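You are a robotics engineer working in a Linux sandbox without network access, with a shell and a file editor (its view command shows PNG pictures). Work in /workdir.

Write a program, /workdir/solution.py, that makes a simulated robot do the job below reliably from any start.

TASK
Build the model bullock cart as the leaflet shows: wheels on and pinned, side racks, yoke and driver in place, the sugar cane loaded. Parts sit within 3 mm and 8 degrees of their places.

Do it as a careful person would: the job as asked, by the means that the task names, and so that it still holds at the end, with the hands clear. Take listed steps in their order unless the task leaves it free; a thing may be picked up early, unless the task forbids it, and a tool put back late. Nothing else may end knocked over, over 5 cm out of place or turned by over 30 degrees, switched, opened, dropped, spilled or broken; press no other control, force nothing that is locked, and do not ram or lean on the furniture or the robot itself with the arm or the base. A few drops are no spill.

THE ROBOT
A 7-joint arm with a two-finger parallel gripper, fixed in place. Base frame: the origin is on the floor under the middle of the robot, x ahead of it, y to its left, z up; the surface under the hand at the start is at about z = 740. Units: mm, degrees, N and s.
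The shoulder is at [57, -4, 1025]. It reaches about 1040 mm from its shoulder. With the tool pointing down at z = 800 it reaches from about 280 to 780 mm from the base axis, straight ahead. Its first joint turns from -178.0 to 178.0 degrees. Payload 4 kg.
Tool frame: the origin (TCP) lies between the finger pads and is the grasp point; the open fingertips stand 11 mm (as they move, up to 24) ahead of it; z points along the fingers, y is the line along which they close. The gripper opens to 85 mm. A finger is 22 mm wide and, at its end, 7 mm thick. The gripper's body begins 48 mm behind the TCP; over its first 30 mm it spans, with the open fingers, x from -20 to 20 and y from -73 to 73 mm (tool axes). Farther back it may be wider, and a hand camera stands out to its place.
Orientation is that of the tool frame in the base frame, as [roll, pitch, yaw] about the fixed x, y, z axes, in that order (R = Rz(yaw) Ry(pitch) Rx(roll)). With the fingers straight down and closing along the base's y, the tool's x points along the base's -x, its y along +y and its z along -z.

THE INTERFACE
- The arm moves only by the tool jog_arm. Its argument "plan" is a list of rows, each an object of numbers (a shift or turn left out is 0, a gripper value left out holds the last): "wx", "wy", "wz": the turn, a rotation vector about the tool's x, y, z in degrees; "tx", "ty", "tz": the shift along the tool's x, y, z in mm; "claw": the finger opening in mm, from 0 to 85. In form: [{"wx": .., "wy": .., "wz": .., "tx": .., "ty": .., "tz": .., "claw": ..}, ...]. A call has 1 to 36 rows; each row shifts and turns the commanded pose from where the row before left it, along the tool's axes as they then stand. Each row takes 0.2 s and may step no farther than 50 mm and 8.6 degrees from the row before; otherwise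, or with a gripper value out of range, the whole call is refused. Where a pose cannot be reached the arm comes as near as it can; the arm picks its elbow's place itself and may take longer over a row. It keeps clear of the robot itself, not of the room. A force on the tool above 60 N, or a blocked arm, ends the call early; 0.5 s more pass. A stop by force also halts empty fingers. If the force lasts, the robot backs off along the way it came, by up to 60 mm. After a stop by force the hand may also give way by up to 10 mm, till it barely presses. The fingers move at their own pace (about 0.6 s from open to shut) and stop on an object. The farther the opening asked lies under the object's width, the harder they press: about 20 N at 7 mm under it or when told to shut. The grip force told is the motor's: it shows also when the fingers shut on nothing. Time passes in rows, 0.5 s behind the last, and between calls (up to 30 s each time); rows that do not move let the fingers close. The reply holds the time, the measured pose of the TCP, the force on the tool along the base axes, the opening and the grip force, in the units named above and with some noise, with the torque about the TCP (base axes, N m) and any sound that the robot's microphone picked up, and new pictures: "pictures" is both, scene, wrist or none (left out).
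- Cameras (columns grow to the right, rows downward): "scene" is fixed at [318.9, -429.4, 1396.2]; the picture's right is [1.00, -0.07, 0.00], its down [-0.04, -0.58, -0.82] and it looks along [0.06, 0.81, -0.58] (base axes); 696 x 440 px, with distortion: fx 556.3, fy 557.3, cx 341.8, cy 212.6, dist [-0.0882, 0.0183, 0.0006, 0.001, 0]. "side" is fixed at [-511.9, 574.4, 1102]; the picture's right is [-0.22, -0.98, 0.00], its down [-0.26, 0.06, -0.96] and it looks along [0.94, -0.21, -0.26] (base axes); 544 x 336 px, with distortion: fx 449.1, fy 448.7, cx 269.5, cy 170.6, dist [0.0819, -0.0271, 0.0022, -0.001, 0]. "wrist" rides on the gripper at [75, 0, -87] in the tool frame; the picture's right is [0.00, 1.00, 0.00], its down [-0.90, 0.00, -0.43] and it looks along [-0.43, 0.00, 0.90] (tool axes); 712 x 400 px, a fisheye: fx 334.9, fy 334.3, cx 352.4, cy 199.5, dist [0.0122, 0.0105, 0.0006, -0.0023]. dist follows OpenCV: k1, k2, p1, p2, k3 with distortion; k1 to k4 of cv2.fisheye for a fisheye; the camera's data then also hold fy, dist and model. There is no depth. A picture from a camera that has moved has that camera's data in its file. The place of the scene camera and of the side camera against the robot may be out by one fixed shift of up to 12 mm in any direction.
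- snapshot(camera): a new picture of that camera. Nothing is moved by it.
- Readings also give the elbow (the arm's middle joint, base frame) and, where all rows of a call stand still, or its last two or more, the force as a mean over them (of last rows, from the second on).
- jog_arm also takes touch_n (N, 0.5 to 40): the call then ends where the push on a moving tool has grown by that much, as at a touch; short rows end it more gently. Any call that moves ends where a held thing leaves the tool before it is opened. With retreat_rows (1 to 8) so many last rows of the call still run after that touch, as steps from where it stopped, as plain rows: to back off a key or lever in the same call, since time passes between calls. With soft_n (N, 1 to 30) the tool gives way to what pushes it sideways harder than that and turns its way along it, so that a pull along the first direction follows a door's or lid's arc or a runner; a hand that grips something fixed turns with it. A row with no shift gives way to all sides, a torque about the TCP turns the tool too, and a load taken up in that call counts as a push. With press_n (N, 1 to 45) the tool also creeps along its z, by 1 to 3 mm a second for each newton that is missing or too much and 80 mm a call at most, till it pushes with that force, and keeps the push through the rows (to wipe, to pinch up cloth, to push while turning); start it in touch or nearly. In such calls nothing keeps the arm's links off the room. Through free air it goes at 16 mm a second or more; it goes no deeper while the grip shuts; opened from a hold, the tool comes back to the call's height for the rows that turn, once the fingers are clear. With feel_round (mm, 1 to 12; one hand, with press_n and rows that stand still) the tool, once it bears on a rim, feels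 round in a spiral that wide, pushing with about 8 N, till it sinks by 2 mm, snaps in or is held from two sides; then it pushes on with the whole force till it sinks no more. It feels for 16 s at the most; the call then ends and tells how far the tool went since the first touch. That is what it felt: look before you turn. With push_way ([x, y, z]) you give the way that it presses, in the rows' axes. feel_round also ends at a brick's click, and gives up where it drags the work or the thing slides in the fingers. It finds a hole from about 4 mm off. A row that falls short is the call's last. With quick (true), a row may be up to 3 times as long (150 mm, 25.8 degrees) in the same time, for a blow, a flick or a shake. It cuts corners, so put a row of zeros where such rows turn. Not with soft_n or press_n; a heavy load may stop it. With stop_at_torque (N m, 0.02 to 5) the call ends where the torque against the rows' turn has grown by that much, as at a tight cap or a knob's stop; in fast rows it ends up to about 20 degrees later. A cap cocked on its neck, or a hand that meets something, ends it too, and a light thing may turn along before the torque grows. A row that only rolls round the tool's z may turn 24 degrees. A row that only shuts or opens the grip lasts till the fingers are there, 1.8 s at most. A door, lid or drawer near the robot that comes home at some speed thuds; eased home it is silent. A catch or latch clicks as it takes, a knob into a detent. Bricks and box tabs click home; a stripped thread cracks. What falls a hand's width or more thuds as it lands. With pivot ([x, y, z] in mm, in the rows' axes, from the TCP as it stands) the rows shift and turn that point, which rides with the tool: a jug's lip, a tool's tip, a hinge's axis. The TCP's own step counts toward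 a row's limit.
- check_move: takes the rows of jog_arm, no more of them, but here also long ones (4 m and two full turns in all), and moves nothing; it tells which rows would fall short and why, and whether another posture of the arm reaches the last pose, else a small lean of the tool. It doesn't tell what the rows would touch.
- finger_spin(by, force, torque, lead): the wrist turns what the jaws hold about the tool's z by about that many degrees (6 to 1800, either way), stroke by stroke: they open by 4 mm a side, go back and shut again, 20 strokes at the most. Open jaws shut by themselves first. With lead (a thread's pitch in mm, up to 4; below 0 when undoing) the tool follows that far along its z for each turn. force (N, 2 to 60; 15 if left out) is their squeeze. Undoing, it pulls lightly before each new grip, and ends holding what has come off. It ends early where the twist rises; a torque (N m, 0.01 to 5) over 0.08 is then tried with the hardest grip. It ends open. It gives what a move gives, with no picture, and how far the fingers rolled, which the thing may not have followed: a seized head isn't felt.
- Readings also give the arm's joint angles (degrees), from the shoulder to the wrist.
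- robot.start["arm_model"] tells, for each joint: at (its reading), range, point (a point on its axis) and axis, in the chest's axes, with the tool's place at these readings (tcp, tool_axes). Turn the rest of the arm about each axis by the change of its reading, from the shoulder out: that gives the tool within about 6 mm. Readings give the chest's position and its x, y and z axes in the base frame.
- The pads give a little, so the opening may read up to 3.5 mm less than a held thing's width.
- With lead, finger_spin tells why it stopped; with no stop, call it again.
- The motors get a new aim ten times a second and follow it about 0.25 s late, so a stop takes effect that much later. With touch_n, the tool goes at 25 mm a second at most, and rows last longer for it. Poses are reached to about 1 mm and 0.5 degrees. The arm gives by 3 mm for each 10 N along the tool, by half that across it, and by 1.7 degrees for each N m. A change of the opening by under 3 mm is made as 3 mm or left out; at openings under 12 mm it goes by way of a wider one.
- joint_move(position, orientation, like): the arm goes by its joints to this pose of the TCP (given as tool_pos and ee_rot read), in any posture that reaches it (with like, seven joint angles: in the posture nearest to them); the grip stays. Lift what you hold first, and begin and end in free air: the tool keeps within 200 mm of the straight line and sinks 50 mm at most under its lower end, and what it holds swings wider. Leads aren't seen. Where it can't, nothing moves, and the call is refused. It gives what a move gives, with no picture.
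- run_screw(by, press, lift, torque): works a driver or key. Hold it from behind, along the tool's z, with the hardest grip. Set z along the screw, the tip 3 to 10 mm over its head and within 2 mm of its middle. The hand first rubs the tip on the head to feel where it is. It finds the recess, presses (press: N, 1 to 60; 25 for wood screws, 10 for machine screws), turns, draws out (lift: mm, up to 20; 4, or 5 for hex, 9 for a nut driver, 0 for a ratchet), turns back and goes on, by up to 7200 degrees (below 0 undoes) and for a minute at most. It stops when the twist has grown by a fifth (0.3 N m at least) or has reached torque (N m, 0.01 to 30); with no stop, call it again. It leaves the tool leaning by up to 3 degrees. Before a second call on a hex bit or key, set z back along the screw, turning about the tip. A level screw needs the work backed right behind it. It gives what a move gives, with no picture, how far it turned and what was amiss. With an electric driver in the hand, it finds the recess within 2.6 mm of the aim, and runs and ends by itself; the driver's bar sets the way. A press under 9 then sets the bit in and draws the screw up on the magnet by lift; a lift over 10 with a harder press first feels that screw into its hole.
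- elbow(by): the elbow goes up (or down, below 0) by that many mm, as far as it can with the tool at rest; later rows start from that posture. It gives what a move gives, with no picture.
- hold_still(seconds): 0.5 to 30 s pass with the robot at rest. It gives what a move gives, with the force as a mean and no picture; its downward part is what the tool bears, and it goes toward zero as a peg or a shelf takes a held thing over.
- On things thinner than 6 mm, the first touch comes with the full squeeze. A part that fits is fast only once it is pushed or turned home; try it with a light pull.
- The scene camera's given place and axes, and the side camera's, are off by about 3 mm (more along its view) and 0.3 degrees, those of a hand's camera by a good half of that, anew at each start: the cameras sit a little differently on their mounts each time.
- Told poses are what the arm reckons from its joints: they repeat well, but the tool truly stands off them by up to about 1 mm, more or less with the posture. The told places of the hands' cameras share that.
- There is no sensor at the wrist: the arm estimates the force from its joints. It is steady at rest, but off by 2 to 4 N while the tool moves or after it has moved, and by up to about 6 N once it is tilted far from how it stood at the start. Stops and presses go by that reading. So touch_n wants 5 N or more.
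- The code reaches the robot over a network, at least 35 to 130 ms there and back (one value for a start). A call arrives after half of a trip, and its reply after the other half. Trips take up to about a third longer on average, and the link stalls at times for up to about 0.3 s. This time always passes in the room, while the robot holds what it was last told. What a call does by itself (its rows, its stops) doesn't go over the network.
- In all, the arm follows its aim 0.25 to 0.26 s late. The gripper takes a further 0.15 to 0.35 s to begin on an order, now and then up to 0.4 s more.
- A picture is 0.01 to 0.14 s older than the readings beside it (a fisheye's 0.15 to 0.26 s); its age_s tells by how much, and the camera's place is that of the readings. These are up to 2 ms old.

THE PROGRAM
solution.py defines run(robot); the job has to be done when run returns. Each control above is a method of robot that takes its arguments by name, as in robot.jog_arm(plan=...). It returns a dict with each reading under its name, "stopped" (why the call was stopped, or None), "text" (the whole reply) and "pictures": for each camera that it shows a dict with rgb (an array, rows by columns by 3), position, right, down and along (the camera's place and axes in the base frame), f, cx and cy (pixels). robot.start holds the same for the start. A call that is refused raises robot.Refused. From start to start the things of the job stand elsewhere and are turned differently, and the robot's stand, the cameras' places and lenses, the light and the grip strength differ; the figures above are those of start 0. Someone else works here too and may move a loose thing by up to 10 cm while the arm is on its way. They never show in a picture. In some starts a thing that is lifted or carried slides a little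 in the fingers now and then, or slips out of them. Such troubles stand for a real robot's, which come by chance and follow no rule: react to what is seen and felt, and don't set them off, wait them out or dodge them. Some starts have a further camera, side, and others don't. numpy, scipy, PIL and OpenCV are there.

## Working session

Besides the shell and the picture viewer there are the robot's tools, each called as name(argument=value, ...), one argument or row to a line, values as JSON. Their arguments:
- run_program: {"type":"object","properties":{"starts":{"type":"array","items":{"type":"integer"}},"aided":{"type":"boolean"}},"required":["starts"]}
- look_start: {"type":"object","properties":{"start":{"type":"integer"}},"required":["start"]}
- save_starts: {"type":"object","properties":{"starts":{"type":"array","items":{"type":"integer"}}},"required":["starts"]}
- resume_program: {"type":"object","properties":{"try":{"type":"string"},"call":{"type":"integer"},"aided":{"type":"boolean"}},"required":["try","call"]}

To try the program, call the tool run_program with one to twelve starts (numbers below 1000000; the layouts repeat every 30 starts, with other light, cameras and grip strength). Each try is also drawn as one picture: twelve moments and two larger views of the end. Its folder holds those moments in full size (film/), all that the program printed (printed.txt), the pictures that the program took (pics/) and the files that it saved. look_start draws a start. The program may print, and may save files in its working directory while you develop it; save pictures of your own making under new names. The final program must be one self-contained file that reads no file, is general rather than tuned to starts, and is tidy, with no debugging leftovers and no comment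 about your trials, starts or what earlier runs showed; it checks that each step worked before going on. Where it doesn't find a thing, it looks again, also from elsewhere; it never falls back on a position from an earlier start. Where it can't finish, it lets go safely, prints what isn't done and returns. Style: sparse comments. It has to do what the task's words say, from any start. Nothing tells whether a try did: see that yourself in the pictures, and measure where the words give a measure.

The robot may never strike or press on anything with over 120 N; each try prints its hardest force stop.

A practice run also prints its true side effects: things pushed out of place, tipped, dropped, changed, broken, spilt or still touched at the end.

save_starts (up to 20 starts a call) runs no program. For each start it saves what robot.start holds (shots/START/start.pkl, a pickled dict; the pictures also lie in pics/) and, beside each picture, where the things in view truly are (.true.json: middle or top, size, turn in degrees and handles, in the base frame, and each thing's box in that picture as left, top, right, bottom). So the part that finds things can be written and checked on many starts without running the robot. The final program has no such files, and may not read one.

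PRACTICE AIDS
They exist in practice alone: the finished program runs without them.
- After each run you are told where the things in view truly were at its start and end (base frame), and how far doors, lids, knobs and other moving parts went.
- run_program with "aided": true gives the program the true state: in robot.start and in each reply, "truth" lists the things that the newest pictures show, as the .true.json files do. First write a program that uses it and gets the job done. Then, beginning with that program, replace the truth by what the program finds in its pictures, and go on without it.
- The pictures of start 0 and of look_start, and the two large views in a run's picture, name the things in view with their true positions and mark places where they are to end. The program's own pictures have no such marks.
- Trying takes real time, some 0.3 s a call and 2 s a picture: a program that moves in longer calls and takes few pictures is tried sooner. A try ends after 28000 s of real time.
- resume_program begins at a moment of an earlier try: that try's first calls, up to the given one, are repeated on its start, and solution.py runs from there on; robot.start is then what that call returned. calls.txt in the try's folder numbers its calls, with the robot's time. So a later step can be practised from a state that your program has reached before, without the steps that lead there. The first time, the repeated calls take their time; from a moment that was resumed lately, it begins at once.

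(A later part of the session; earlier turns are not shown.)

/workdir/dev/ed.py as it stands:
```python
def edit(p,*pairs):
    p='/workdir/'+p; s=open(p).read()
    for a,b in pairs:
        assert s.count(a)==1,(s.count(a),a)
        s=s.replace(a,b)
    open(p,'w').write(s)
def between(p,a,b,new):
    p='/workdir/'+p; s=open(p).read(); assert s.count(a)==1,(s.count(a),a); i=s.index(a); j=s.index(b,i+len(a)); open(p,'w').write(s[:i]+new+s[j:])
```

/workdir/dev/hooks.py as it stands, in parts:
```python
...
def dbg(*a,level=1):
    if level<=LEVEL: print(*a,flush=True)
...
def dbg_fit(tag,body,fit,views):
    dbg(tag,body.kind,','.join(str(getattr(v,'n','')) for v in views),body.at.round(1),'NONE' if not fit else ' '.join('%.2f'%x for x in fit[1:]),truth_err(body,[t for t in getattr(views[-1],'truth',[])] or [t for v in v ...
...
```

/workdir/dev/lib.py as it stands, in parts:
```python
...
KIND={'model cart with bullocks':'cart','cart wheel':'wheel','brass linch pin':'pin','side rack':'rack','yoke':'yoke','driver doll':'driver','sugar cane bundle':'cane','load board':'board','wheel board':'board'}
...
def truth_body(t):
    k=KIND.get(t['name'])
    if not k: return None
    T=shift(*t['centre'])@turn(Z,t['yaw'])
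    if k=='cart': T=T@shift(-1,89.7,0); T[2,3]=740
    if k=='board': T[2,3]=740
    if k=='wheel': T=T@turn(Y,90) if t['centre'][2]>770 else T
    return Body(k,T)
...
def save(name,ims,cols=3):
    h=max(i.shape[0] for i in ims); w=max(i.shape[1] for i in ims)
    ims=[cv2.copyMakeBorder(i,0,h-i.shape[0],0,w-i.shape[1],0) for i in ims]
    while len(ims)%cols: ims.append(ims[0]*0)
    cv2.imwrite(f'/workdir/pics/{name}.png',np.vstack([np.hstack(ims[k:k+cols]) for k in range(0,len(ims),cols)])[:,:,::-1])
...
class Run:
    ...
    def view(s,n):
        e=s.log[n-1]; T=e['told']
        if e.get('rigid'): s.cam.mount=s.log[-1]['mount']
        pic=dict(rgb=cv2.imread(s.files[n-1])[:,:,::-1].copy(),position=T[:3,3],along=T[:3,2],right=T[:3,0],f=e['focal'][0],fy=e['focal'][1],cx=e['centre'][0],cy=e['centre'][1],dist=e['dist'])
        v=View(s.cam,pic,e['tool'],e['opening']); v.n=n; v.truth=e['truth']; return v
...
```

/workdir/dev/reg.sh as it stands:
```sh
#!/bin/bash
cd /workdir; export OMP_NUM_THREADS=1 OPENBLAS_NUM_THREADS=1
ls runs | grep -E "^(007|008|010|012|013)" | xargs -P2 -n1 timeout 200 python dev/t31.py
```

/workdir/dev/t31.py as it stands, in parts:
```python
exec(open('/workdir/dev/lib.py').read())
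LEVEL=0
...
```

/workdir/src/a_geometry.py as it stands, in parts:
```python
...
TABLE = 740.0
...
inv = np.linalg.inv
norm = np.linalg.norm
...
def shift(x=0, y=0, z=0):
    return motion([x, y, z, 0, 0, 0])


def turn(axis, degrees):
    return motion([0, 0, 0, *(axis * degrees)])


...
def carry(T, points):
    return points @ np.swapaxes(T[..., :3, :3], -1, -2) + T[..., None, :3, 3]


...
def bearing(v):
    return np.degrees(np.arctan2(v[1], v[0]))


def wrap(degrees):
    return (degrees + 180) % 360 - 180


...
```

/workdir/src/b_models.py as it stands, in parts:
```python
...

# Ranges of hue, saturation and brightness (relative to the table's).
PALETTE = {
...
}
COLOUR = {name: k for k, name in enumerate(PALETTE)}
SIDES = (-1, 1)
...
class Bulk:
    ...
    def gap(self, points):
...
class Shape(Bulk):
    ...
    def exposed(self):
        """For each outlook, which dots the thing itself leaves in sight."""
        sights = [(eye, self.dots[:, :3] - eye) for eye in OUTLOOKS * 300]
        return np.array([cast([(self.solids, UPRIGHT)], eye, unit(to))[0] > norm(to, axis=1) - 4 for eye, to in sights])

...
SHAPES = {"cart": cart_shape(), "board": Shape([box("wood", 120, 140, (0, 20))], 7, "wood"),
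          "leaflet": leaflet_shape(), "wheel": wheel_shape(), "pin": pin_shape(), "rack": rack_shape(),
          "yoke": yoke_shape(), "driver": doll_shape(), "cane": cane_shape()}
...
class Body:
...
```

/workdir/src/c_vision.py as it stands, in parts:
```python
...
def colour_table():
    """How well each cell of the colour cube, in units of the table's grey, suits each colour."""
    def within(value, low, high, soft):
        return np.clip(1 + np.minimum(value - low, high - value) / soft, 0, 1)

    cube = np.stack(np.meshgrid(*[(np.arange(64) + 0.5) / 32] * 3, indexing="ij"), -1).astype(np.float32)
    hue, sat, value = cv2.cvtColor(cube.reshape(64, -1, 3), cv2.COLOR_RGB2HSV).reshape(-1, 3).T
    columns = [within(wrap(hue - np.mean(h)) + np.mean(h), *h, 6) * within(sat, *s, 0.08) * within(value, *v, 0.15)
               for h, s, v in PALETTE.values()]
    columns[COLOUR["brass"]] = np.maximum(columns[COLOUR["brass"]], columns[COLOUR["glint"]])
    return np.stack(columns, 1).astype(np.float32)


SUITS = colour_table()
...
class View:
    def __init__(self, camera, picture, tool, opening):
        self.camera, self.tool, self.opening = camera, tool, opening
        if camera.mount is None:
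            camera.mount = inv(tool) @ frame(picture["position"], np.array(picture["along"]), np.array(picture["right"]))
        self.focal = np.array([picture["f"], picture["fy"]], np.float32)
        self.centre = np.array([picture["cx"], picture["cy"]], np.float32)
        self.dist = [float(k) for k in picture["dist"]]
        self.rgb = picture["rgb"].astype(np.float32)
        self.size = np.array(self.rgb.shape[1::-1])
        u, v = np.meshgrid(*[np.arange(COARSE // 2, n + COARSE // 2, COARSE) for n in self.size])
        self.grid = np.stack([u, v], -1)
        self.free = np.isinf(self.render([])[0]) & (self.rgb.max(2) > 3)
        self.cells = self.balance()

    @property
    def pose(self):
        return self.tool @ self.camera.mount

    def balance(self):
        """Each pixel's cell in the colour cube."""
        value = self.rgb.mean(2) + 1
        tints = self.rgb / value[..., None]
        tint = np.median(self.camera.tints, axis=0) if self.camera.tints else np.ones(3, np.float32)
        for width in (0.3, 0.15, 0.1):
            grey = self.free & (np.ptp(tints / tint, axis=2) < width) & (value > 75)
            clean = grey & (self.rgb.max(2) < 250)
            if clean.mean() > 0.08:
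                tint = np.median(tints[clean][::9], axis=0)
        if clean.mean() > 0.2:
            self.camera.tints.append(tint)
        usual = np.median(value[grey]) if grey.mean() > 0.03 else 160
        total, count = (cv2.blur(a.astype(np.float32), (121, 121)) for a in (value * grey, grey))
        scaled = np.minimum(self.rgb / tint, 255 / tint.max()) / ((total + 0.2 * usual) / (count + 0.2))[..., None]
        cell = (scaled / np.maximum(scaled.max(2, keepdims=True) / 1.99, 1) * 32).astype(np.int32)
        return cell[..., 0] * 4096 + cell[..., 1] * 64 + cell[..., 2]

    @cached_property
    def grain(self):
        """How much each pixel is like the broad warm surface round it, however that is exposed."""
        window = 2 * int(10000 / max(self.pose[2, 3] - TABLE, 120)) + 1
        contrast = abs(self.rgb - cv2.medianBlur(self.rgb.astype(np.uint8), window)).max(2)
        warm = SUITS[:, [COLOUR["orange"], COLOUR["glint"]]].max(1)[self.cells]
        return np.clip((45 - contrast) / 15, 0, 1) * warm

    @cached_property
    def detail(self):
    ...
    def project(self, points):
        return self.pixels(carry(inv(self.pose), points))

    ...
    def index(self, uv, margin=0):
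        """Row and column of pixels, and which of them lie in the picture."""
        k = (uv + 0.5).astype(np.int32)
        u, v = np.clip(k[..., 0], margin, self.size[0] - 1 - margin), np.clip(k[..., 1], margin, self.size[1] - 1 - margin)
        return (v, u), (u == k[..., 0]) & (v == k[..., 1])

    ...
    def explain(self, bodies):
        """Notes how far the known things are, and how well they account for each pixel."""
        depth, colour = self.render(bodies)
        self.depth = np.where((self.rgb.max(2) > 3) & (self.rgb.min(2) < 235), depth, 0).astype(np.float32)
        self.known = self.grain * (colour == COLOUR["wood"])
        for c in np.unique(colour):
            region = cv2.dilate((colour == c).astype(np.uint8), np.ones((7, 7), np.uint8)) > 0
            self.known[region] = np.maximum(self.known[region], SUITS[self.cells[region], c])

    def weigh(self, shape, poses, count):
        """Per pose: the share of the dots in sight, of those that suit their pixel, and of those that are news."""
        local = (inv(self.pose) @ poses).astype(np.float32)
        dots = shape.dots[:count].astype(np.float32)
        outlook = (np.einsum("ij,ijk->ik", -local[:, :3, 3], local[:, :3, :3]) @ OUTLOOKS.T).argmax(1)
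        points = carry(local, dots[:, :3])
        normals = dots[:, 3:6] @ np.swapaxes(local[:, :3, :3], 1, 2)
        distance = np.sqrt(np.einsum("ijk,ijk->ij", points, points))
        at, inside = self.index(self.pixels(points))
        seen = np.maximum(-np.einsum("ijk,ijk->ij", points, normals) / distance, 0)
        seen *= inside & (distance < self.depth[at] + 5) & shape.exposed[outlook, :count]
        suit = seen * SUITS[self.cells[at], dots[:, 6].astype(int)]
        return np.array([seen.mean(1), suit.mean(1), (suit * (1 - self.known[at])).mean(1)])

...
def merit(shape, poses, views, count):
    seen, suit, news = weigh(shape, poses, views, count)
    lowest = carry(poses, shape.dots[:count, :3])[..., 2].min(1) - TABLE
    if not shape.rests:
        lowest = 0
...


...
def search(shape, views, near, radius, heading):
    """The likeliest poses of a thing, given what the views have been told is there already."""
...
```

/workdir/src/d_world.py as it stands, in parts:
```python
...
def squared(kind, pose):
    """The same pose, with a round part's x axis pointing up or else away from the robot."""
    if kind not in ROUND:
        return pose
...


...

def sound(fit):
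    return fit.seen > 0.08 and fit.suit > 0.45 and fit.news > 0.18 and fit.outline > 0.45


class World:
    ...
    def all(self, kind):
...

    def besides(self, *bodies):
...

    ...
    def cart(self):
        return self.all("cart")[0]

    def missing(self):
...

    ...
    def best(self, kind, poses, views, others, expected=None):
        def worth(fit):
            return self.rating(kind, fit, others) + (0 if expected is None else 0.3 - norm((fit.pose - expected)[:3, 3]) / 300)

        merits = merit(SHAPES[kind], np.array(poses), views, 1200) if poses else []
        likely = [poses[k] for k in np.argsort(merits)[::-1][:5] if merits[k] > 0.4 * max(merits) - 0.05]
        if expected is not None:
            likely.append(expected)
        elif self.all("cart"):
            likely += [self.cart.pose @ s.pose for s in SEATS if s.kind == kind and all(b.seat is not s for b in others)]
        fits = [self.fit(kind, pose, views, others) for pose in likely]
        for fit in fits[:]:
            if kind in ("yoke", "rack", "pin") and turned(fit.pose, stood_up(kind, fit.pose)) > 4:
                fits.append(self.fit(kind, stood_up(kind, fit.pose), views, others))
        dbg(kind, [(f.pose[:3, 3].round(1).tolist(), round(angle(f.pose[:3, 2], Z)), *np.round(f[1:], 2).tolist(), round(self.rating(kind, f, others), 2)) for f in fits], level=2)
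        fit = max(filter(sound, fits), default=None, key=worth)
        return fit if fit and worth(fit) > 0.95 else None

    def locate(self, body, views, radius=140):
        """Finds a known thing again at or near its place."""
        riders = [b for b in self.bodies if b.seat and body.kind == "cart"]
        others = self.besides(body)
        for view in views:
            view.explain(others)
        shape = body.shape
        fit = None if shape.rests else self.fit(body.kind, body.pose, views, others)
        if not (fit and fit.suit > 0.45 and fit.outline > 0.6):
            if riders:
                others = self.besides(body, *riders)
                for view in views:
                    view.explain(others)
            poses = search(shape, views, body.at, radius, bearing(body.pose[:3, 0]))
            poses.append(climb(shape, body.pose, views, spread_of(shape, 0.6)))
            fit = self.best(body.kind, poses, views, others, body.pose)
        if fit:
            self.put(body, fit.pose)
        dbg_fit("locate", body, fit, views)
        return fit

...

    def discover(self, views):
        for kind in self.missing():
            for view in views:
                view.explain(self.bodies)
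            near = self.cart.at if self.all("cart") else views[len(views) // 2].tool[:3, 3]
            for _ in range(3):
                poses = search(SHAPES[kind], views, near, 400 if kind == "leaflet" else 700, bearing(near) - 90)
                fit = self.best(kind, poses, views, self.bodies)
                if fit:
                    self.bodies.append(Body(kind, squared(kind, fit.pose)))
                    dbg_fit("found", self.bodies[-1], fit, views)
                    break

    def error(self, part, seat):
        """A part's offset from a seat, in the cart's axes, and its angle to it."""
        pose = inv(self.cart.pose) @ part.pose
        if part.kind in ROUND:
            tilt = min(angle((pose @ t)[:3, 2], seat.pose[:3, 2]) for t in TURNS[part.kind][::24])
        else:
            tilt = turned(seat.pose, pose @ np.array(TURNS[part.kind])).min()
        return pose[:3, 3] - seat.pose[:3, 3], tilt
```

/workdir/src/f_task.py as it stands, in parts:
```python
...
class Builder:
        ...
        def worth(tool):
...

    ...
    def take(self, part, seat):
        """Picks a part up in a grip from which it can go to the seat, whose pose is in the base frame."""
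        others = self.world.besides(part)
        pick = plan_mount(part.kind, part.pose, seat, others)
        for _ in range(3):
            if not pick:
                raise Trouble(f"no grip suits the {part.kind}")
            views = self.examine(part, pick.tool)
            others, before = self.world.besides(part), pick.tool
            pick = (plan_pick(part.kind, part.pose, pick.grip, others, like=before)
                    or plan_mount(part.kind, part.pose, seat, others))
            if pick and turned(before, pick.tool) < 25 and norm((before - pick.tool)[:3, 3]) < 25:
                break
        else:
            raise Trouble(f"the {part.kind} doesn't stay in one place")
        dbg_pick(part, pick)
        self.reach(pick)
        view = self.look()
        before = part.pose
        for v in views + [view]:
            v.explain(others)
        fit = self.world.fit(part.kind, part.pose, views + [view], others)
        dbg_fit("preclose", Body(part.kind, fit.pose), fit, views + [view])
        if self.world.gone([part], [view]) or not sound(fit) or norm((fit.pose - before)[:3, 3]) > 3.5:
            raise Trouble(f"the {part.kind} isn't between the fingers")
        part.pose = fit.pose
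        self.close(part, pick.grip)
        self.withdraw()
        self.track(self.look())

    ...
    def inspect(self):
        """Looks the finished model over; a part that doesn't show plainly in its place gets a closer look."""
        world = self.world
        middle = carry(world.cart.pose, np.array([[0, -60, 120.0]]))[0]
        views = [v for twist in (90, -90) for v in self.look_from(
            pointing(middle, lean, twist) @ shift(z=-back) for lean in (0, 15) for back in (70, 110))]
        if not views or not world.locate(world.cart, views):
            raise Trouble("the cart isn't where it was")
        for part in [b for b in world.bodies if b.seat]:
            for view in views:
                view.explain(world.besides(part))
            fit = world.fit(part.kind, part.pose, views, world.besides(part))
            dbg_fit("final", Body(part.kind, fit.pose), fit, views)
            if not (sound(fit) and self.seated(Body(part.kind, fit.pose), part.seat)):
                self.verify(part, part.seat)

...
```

View /workdir/pics/m.png

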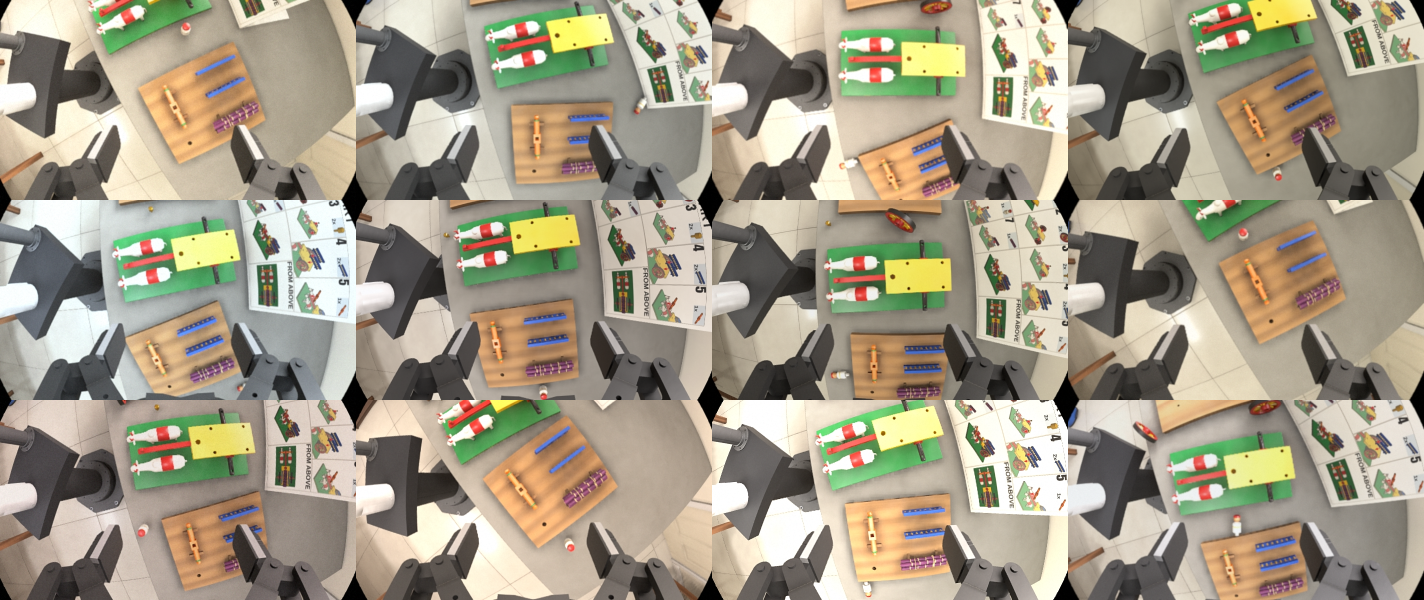

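```bash
cd /workdir; cat > dev/t32.py <<'E'
exec(open('/workdir/dev/lib.py').read())
ims=[]
for name,kind in zip(sys.argv[1::2],sys.argv[2::2]):
    r=Run(name); V=[r.view(n) for n in range(1,11)]
    t=[t for v in V for t in v.truth if KIND.get(t['name'])==kind][0]; print(t)
    for v in V:
        uv=v.project(np.array([t['centre']]))[0]
        if v.index(uv,5)[1]:
            im=cv2.getRectSubPix(v.rgb.astype(np.uint8),(70,70),tuple(map(float,uv))); im=cv2.resize(im,None,fx=3,fy=3,interpolation=cv2.INTER_CUBIC); cv2.putText(im,str(v.n),(2,14),0,.5,(0,0,255),1); ims.append(im)
save('m',ims,6)
E
python dev/t32.py 013_start66 driver 013_start78 driver
```

```text
{'name': 'driver doll', 'centre': [509.0, 92.0, 751.0], 'size': [23.0, 23.0, 59.0], 'yaw': 151.0, 'tilt': 90, 'foot_top_z': [737.0, 765.0]}
{'name': 'driver doll', 'centre': [607.0, 21.0, 752.0], 'size': [23.0, 23.0, 59.0], 'yaw': -139.0, 'tilt': 90, 'foot_top_z': [737.0, 766.0]}
```

View /workdir/pics/m.png

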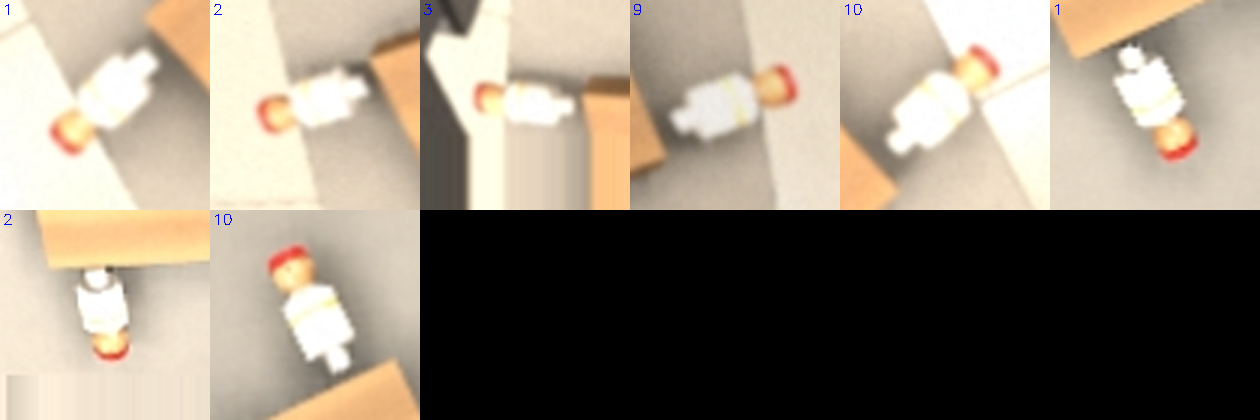

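```bash
cd /workdir; cat > /tmp/e1.py <<'E'
exec(open('/workdir/dev/ed.py').read())
between('src/b_models.py','# Ranges of hue','COLOUR = {','''# Ranges of hue, saturation and brightness (relative to the table's); overexposed pixels count as the brightest.
ALL_HUES, GLARE = (-180, 180), (1.95, 9)
PALETTE = {
    "any": [(ALL_HUES, (0, 1), (0, 9))],
    "table": [(ALL_HUES, (0, .16), (.6, 1.15))],
    "white": [(ALL_HUES, (0, .2), (1.05, 9))],
    "dark": [(ALL_HUES, (0, 1), (0, .7))],
    "hole": [(ALL_HUES, (0, 1), (0, .9))],
    "red": [((-12, 12), (.4, 1), (.25, 9))],
    "skin": [((15, 36), (.3, .8), (.4, 9)), ((15, 50), (.2, .8), GLARE)],
    "wood": [((24, 35), (.33, .48), (.4, 9)), ((24, 42), (.25, .48), GLARE)],
    "orange": [((18, 56), (.28, 1), (.7, 9)), ((18, 66), (.14, 1), GLARE)],
    "brass": [((30, 80), (.52, 1), (.2, 9)), ((39, 70), (.22, 1), (.8, 9))],
    "yellow": [((40, 68), (.2, 1), (.5, 9)), ((40, 68), (.1, 1), GLARE)],
    "green": [((105, 165), (.22, 1), (.2, 9))],
    "blue": [((-150, -120), (.35, 1), (.25, 9))],
    "purple": [((-65, -18), (.22, 1), (.2, 9))],
}
''')
between('src/c_vision.py','    columns = [within(','SUITS = ','''    return np.stack([np.max([within(wrap(hue - np.mean(h)) + np.mean(h), *h, 6) * within(sat, *s, 0.08)
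                             * within(value, *v, 0.15) for h, s, v in ranges], axis=0)
                     for ranges in PALETTE.values()], 1).astype(np.float32)


''')
edit('src/c_vision.py',
('''        cell = (scaled / np.maximum''','''        scaled[self.rgb.max(2) >= 250] *= 4
        cell = (scaled / np.maximum'''),
('[COLOUR["orange"], COLOUR["glint"]]','[COLOUR["orange"], COLOUR["brass"]]'),
('''        self.cells = self.balance()
''','''        self.cells, self.blown = self.balance(), self.rgb.min(2) >= 235
'''),
('np.where((self.rgb.max(2) > 3) & (self.rgb.min(2) < 235), depth, 0)','np.where(self.rgb.max(2) > 3, depth, 0)'),
('''        seen *= inside & (distance < self.depth[at] + 5) & shape.exposed[outlook, :count]
        suit = seen * SUITS[self.cells[at], dots[:, 6].astype(int)]
''','''        suit = SUITS[self.cells[at], dots[:, 6].astype(int)]
        seen *= inside & (distance < self.depth[at] + 5) & shape.exposed[outlook, :count] & ((suit > 0.5) | ~self.blown[at])
        suit *= seen
'''))
edit('src/d_world.py',
('''def sound(fit):
    return fit.seen > 0.08 and fit.suit > 0.45 and fit.news > 0.18 and fit.outline > 0.45
''','''def sound(kind, fit):
    return fit.seen > 0.08 and fit.suit > 0.45 and fit.news > 0.18 and fit.outline > (0.65 if kind == "pin" else 0.45)
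'''),
('''        def worth(fit):
            return self.rating(kind, fit, others) + (0 if expected is None else 0.3 - norm((fit.pose - expected)[:3, 3]) / 300)
''','''        def worth(fit):
            rating = self.rating(kind, fit, others)
            if expected is None:
                return rating
            away = norm((fit.pose - expected)[:3, 3])
            return rating + 0.3 - away / 300 + (away < 15 and rating > 1)
'''),
('''        dbg(kind, [(f.pose''','''        if kind == "board" and fits:
            likeliest = max(fits, key=worth).pose
            fits += [self.fit(kind, likeliest @ shift(20 * s, 20 * t) @ turn(Z, 90), views, others)
                     for s, t in product(SIDES, SIDES)]
        dbg(kind, [(f.pose'''),
('max(filter(sound, fits), default=None, key=worth)','max((fit for fit in fits if sound(kind, fit)), default=None, key=worth)'),
('fit.suit > 0.45 and fit.outline > 0.6)','fit.suit > 0.3 and fit.outline > 0.75)'))
between('src/d_world.py','    def discover(self, views):','    def error(','''    def discover(self, views):
        for kind in self.missing():
            # A gleam on a thing that isn't known yet may have been taken for a pin.
            doubtful = [b for b in self.all("pin") if kind != "pin" and not b.seat]
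            others = self.besides(*doubtful)
            for view in views:
                view.explain(others)
            near = self.cart.at if self.all("cart") else views[len(views) // 2].tool[:3, 3]
            for _ in range(3):
                poses = search(SHAPES[kind], views, near, 400 if kind == "leaflet" else 700, bearing(near) - 90)
                fit = self.best(kind, poses, views, others)
                if fit and fit.seen > 0.11:
                    body = Body(kind, squared(kind, fit.pose))
                    gleams = [b for b in doubtful if body.shape.rests
                              and body.shape.gap(carry(inv(body.pose) @ b.pose, b.shape.corners)) < -2]
                    self.bodies = self.besides(*gleams) + [body]
                    dbg_fit("found", body, fit, views)
                    break

''')
edit('src/f_task.py',('not sound(fit) or','not sound(part.kind, fit) or'),('if not (sound(fit) and','if not (sound(part.kind, fit) and'))
E
python /tmp/e1.py; time timeout 550 dev/reg.sh
```

```text
007_start10 22s grey 154 miss1 [] miss2 - BAD []
007_start12 23s grey 142 miss1 [] miss2 - BAD []
007_start2 20s grey 142 miss1 [] miss2 - BAD []
007_start15 28s grey 174 miss1 ['cane', 'wheel'] miss2 - BAD [('rack', [615.0, 215.0, 763.0], 12), ('pin', [140.0, 487.0, 754.0], 6)]
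007_start21 21s grey 148 miss1 [] miss2 - BAD []
007_start28 22s grey 161 miss1 [] miss2 - BAD [('driver', [767.0, 41.0, 780.0], 11)]
007_start4 20s grey 146 miss1 [] miss2 - BAD []
007_start6 25s grey 162 miss1 ['cane', 'yoke'] miss2 - BAD []
008_start27 21s grey 167 miss1 [] miss2 - BAD []
010_start21 21s grey 132 miss1 [] miss2 - BAD []
010_start3 21s grey 153 miss1 [] miss2 - BAD [('cane', [856.0, 144.0, 772.0], 13), ('rack', [789.0, 200.0, 768.0], 7)]
012_start21 21s grey 132 miss1 [] miss2 - BAD [('cane', [801.0, 118.0, 770.0], 13)]
012_start0 34s grey 188 miss1 ['board', 'yoke', 'pin', 'pin'] miss2 - BAD [('driver', [430.0, 96.0, 783.0], 13)]
013_start61 21s grey 165 miss1 [] miss2 [] BAD []
013_start64 23s grey 171 miss1 [] miss2 [] BAD []
013_start67 22s grey 148 miss1 [] miss2 [] BAD []
013_start66 30s grey 182 miss1 ['yoke', 'driver'] miss2 [] BAD [('pin', [79.0, 543.0, 740.0], 9)]
013_start68 22s grey 154 miss1 [] miss2 [] BAD []
013_start69 23s grey 139 miss1 [] miss2 [] BAD []
013_start71 23s grey 166 miss1 [] miss2 [] BAD []
013_start72 23s grey 137 miss1 [] miss2 [] BAD [('pin', [452.0, 666.0, 746.0], 9)]
013_start73 23s grey 145 miss1 [] miss2 [] BAD [('cane', [778.0, 218.0, 775.0], 7), ('pin', [175.0, 595.0, 754.0], 7)]
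013_start75 26s grey 127 miss1 ['wheel'] miss2 [] BAD []
013_start78 25s grey 169 miss1 [] miss2 [] BAD []
013_start80 23s grey 183 miss1 [] miss2 [] BAD []
real	5m4.973s
user	9m58.051s
sys	0m1.883s
```

```bash
cd /workdir; cat > /tmp/a.py <<'E'
exec(open('/workdir/dev/lib.py').read())
LEVEL=2
ims=[]
for name,kinds in (('012_start0',['board','yoke']),('013_start66',['yoke'])):
    r=Run(name); V=[r.view(n) for n in range(1,6)]
    w=World(); LEVEL=0
    for t in {t['name']+str(t['centre']):t for v in V for t in v.truth}.values():
        b=truth_body(t)
        if b and b.kind in('cart','board','rack','cane'): w.bodies.append(b)
    if len(w.all('board'))<2: w.discover(V); w.bodies=[b for b in w.bodies if b.kind in('cart','board','rack','cane','leaflet')]
    for kind in kinds:
        for t in {t['name']:t for v in V for t in v.truth if KIND.get(t['name'])==kind}.values():
            b=truth_body(t); others=[o for o in w.bodies if norm(o.at-b.at)>5]
            for v in V: v.explain(others)
            f=w.fit(kind,b.pose,V,others); print(name,t['name'],np.round(f[1:],2).tolist(),'rating %.2f'%w.rating(kind,f,others),'merit %.2f'%merit(b.shape,f.pose[None],V,1200)[0])
            P=search(SHAPES[kind],V,w.cart.at,700,-45); print([p[:3,3].round().tolist() for p in P], merit(b.shape,np.array(P),V,1200).round(2).tolist())
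        for v in (V[0],V[3] if kind=='board' else V[1]):
            news=SUITS[v.cells,SHAPES[kind].key]*(1-v.known)*(v.depth>0)
            ims.append(cv2.resize(np.dstack([news*255,v.rgb[...,1]*.5,v.rgb[...,2]*.5]).astype(np.uint8),None,fx=.8,fy=.8))
save('m',ims,2)
E
python /tmp/a.py
```

```text
012_start0 load board [1.83, 0.84, 0.83, 1.0] rating 1.89 merit 1.31
[[581.0, 168.0, 740.0], [582.0, 168.0, 740.0]] [1.32, 1.31]
012_start0 wheel board [2.31, 0.54, 0.54, 0.94] rating 1.38 merit 0.49
[[176.0, 560.0, 740.0], [188.0, 573.0, 740.0]] [0.36, 0.29]
012_start0 yoke [0.63, 0.79, 0.45, 0.83] rating 1.05 merit 0.18
[[521.0, 128.0, 776.0], [510.0, 126.0, 758.0], [510.0, 129.0, 767.0], [508.0, 133.0, 772.0], [459.0, -175.0, 761.0], [472.0, -204.0, 745.0], [716.0, 629.0, 780.0], [456.0, -178.0, 759.0]] [0.16, 0.19, 0.24, 0.21, 0.17, 0.17, 0.11, 0.17]
013_start66 yoke [0.5, 0.88, 0.18, 0.84] rating 0.73 merit 0.04
[[860.0, 714.0, 757.0], [875.0, 724.0, 747.0], [858.0, 705.0, 762.0], [837.0, 686.0, 785.0], [624.0, 148.0, 759.0], [169.0, 600.0, 749.0], [847.0, 861.0, 755.0], [624.0, 148.0, 756.0]] [0.14, 0.16, 0.16, 0.14, 0.08, 0.05, 0.04, 0.07]
```

View /workdir/pics/m.png

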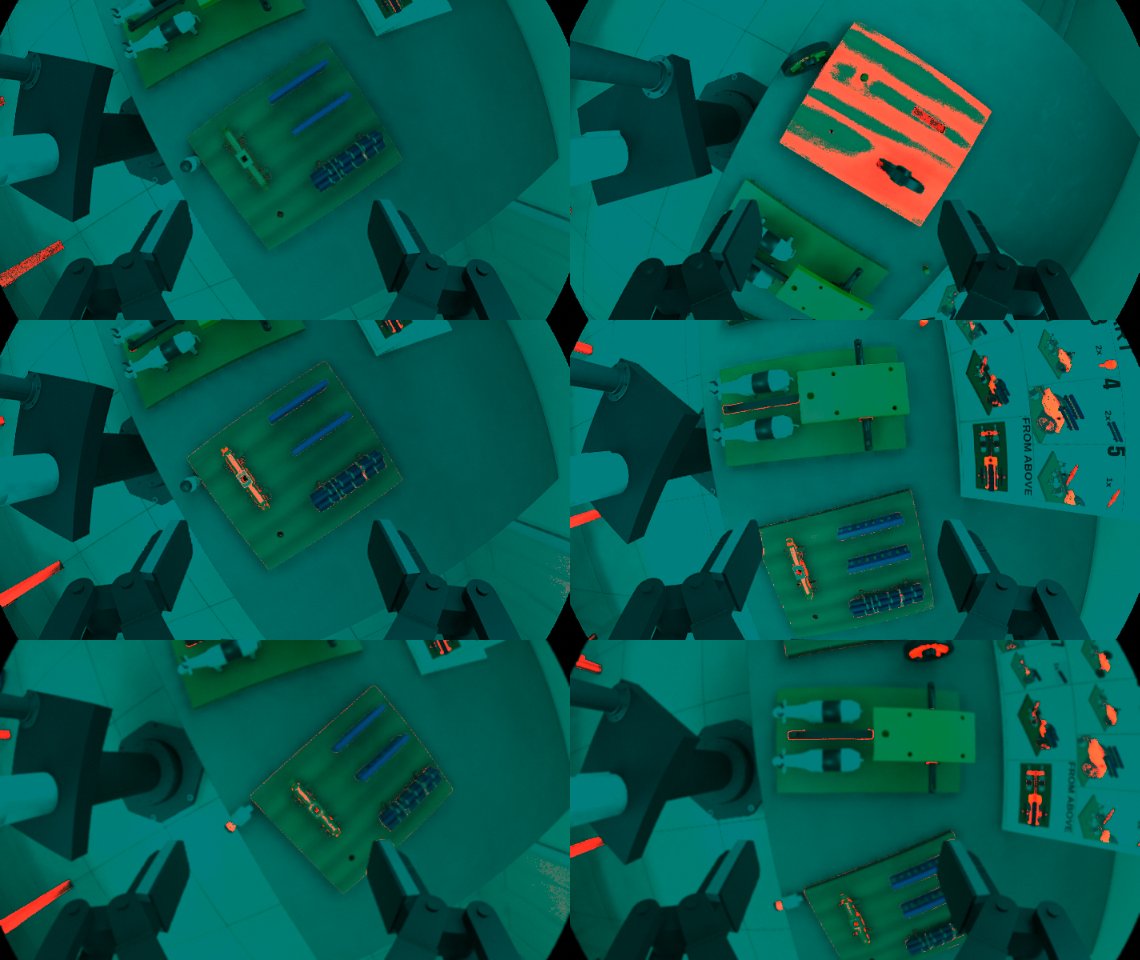

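```bash
cd /workdir; cat > /tmp/e1.py <<'E'
exec(open('/workdir/dev/ed.py').read())
edit('src/b_models.py',('''    "wood": [((24, 35), (.33, .48), (.4, 9)), ((24, 42), (.25, .48), GLARE)],
''','''    "wood": [((24, 35), (.33, .48), (.4, 9)), ((24, 54), (.2, .48), GLARE)],
    "plain wood": [((24, 35), (.33, .48), (.4, 1.7))],
'''))
edit('src/c_vision.py',('''        contrast = abs(self.rgb - cv2.medianBlur(self.rgb.astype(np.uint8), window)).max(2)
''','''        usual = cv2.medianBlur(self.rgb.astype(np.uint8), window).astype(np.float32) + 0.1
        shade = np.minimum(self.rgb.sum(2) / usual.sum(2), 1)
        contrast = abs(self.rgb - usual * shade[..., None]).max(2)
'''),('np.clip((45 - contrast) / 15, 0, 1) * warm','np.clip((28 - contrast) / 12, 0, 1) * warm'),
('''        for c in np.unique(colour):
''','''        colour = np.where(colour == COLOUR["wood"], COLOUR["plain wood"], colour)
        for c in np.unique(colour):
'''))
E
cat > dev/t33.py <<'E'
exec(open('/workdir/dev/lib.py').read())
LEVEL=0; ims=[]
for name in sys.argv[1:]:
    r=Run(name); V=[r.view(n) for n in range(1,6)]; w=World(); T={t['name']+str(t['centre']):t for v in V for t in v.truth}.values()
    w.bodies=[b for b in map(truth_body,T) if b and b.kind in('cart','board','rack','cane')]
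    o=name
    for t in T:
        b=truth_body(t)
        if b and (b.kind in('yoke','board') or b.kind=='pin' and t['tilt']<5):
            others=[x for x in w.bodies if norm(x.at-b.at)>5]
            for v in V: v.explain(others)
            f=w.fit(b.kind,b.pose,V,others); o+='  %s %.2f/%.2f'%(b.kind,w.rating(b.kind,f,others),merit(b.shape,f.pose[None],V,1200)[0])
    print(o)
    v=V[1]; v.explain(w.bodies); news=SUITS[v.cells,COLOUR['orange']]*(1-v.known)*(v.depth>0)
    ims.append(cv2.resize(np.dstack([news*255,v.rgb[...,1]*.5,v.rgb[...,2]*.5]).astype(np.uint8),None,fx=.66,fy=.66))
save('m',ims,3)
E
N="012_start0 013_start66 013_start80 013_start78 013_start72 013_start68 010_start3 013_start75 013_start61"; python dev/t33.py $N; python /tmp/e1.py; echo; python dev/t33.py $N
```

```text
012_start0  pin 1.89/0.27  pin 1.68/0.35  yoke 1.05/0.18  board 1.89/1.31  board 1.38/0.49
013_start66  pin 1.67/0.36  yoke 0.73/0.04  board 1.95/1.15  board 2.07/1.90
013_start80  pin 1.70/0.34  pin 1.10/0.06  yoke 1.01/0.10  board 1.94/1.26  board 1.74/1.29
013_start78  pin 1.80/0.24  pin 1.06/0.05  yoke 0.97/0.12  board 1.98/1.59  board 1.69/1.23
013_start72  pin 1.89/0.26  pin 1.05/0.03  yoke 1.08/0.25  board 2.06/1.86  board 1.94/1.27
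013_start68  pin 1.58/0.28  pin 1.71/0.35  yoke 1.00/0.07  board 1.99/1.37  board 2.00/1.84
010_start3  pin 1.85/0.38  pin 1.55/0.39  yoke 1.40/0.28  board 1.94/1.10  board 1.74/1.30
013_start75  pin 1.49/0.14  pin 1.48/0.28  yoke 1.05/0.18  board 2.07/1.98  board 2.06/1.47
013_start61  pin 1.82/0.24  pin 1.47/0.27  yoke 0.94/0.11  board 2.05/1.87  board 1.56/0.72

012_start0  pin 1.92/0.27  pin 1.68/0.35  yoke 1.16/0.25  board 1.99/1.48  board 1.76/1.35
013_start66  pin 1.71/0.38  yoke 1.16/0.25  board 1.96/1.16  board 2.08/1.94
013_start80  pin 1.72/0.35  pin 1.10/0.06  yoke 1.18/0.19  board 1.94/1.27  board 1.91/1.75
013_start78  pin 1.88/0.26  pin 1.06/0.05  yoke 1.31/0.37  board 2.03/1.68  board 1.69/1.23
013_start72  pin 1.88/0.26  pin 1.05/0.03  yoke 1.38/0.49  board 2.06/1.86  board 2.04/1.42
013_start68  pin 1.55/0.27  pin 1.71/0.35  yoke 1.24/0.19  board 1.99/1.37  board 2.00/1.84
010_start3  pin 1.90/0.40  pin 1.55/0.39  yoke 1.58/0.37  board 1.94/1.10  board 1.92/1.78
013_start75  pin 1.47/0.14  pin 1.48/0.28  yoke 1.33/0.41  board 2.07/1.98  board 2.09/1.52
013_start61  pin 1.82/0.25  pin 1.47/0.27  yoke 1.22/0.32  board 2.06/1.89  board 1.56/0.72
```

View /workdir/pics/m.png

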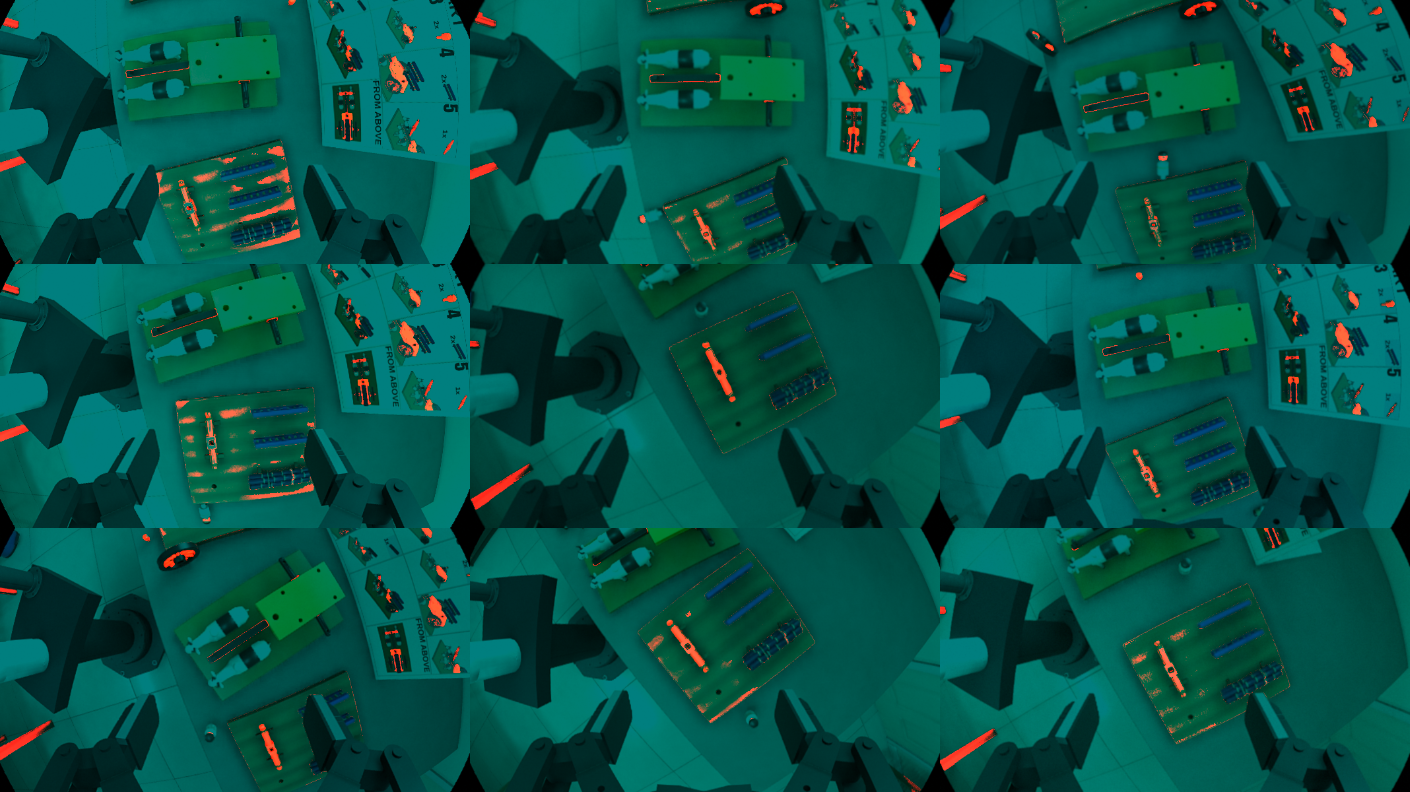

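```bash
cd /workdir; python - <<'E'
exec(open('/workdir/dev/ed.py').read())
edit('src/c_vision.py',('''        shade = np.minimum(self.rgb.sum(2) / usual.sum(2), 1)
        contrast = abs(self.rgb - usual * shade[..., None]).max(2)
''','''        here = cv2.GaussianBlur(self.rgb, (0, 0), 0.7)
        shade = np.minimum(here[..., 2:] / usual[..., 2:], 1.25)
        contrast = abs(here - np.minimum(usual * shade, 255)).max(2)
'''))
E
N="012_start0 013_start66 013_start80 013_start78 013_start72 013_start68 010_start3 013_start75 013_start61"; python dev/t33.py $N
```

```text
012_start0  pin 1.93/0.28  pin 1.68/0.35  yoke 1.06/0.19  board 1.99/1.48  board 1.76/1.35
013_start66  pin 1.77/0.41  yoke 0.85/0.10  board 1.96/1.16  board 2.08/1.94
013_start80  pin 1.78/0.38  pin 1.10/0.06  yoke 1.06/0.13  board 1.94/1.27  board 1.91/1.75
013_start78  pin 1.94/0.28  pin 1.06/0.05  yoke 1.02/0.16  board 2.03/1.68  board 1.69/1.23
013_start72  pin 1.96/0.29  pin 1.05/0.03  yoke 1.34/0.46  board 2.06/1.86  board 2.04/1.42
013_start68  pin 1.69/0.32  pin 1.71/0.35  yoke 1.20/0.17  board 1.99/1.37  board 2.00/1.84
010_start3  pin 1.96/0.43  pin 1.55/0.39  yoke 1.60/0.38  board 1.94/1.10  board 1.92/1.78
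013_start75  pin 1.55/0.16  pin 1.48/0.28  yoke 1.26/0.36  board 2.07/1.98  board 2.09/1.52
013_start61  pin 1.88/0.26  pin 1.47/0.27  yoke 1.04/0.18  board 2.06/1.89  board 1.56/0.72
```

View /workdir/pics/m.png

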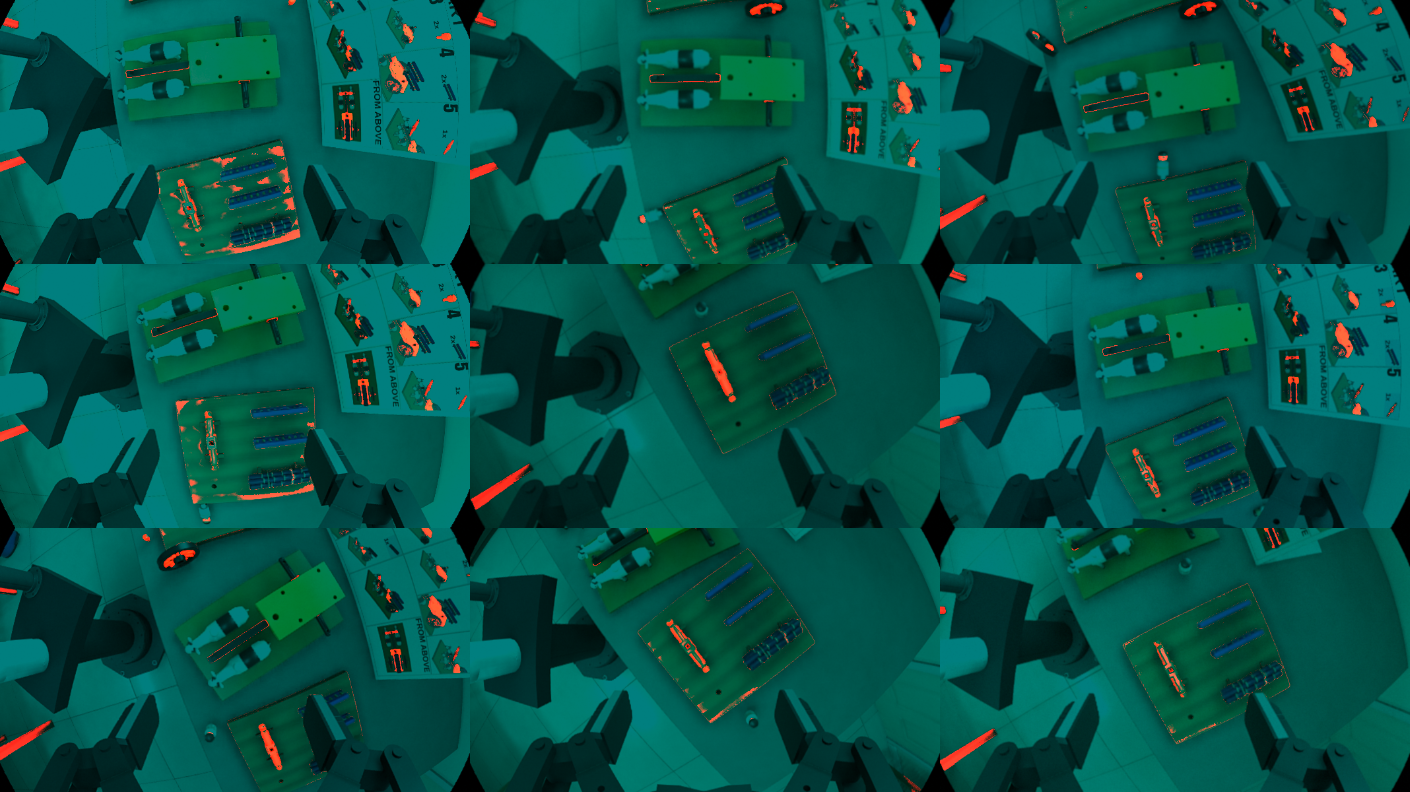

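```bash
cd /workdir; python - <<'E'
exec(open('/workdir/dev/ed.py').read())
between('src/c_vision.py','''    @cached_property
    def grain(self):''','''    @cached_property
    def detail''','''    def grain(self, board):
        """How much each of a board's pixels is like the wood round it, or like a shadow on that."""
        window = (int(10000 / max(self.pose[2, 3] - TABLE, 120)) * 2 + 1,) * 2
        warm = weight = board * SUITS[:, [COLOUR["orange"], COLOUR["brass"], COLOUR["wood"]]].max(1)[self.cells]
        for limit in (45, 32) if board.any() else ():
            usual = (cv2.blur(self.rgb * weight[..., None], window) + 0.01) / (cv2.blur(weight, window) + 1e-4)[..., None]
            shade = np.minimum(self.rgb.sum(2) / usual.sum(2), 1.02)
            weight = warm * np.clip((limit - abs(self.rgb - usual * shade[..., None]).max(2)) / 12, 0, 1)
        return weight

''')
edit('src/c_vision.py',('self.grain * (colour == COLOUR["wood"])','self.grain(colour == COLOUR["wood"])'))
E
N="012_start0 013_start66 013_start80 013_start78 013_start72 013_start68 010_start3 013_start75 013_start61"; time python dev/t33.py $N
```

```text
012_start0  pin 1.91/0.27  pin 1.68/0.35  yoke 1.12/0.22  board 1.99/1.48  board 1.76/1.35
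013_start66  pin 1.59/0.32  yoke 1.10/0.22  board 1.96/1.16  board 2.08/1.94
013_start80  pin 1.65/0.31  pin 1.10/0.06  yoke 1.14/0.17  board 1.94/1.27  board 1.91/1.75
013_start78  pin 1.83/0.25  pin 1.06/0.05  yoke 1.29/0.35  board 2.03/1.68  board 1.69/1.23
013_start72  pin 1.77/0.23  pin 1.05/0.03  yoke 1.35/0.47  board 2.06/1.86  board 2.04/1.42
013_start68  pin 1.45/0.23  pin 1.71/0.35  yoke 1.21/0.18  board 1.99/1.37  board 2.00/1.84
010_start3  pin 1.84/0.38  pin 1.55/0.39  yoke 1.56/0.36  board 1.94/1.10  board 1.92/1.78
013_start75  pin 1.42/0.12  pin 1.48/0.28  yoke 1.29/0.39  board 2.07/1.98  board 2.09/1.52
013_start61  pin 1.73/0.22  pin 1.47/0.27  yoke 1.20/0.30  board 2.06/1.89  board 1.56/0.72
real	0m32.844s
user	0m33.326s
sys	0m0.112s
```

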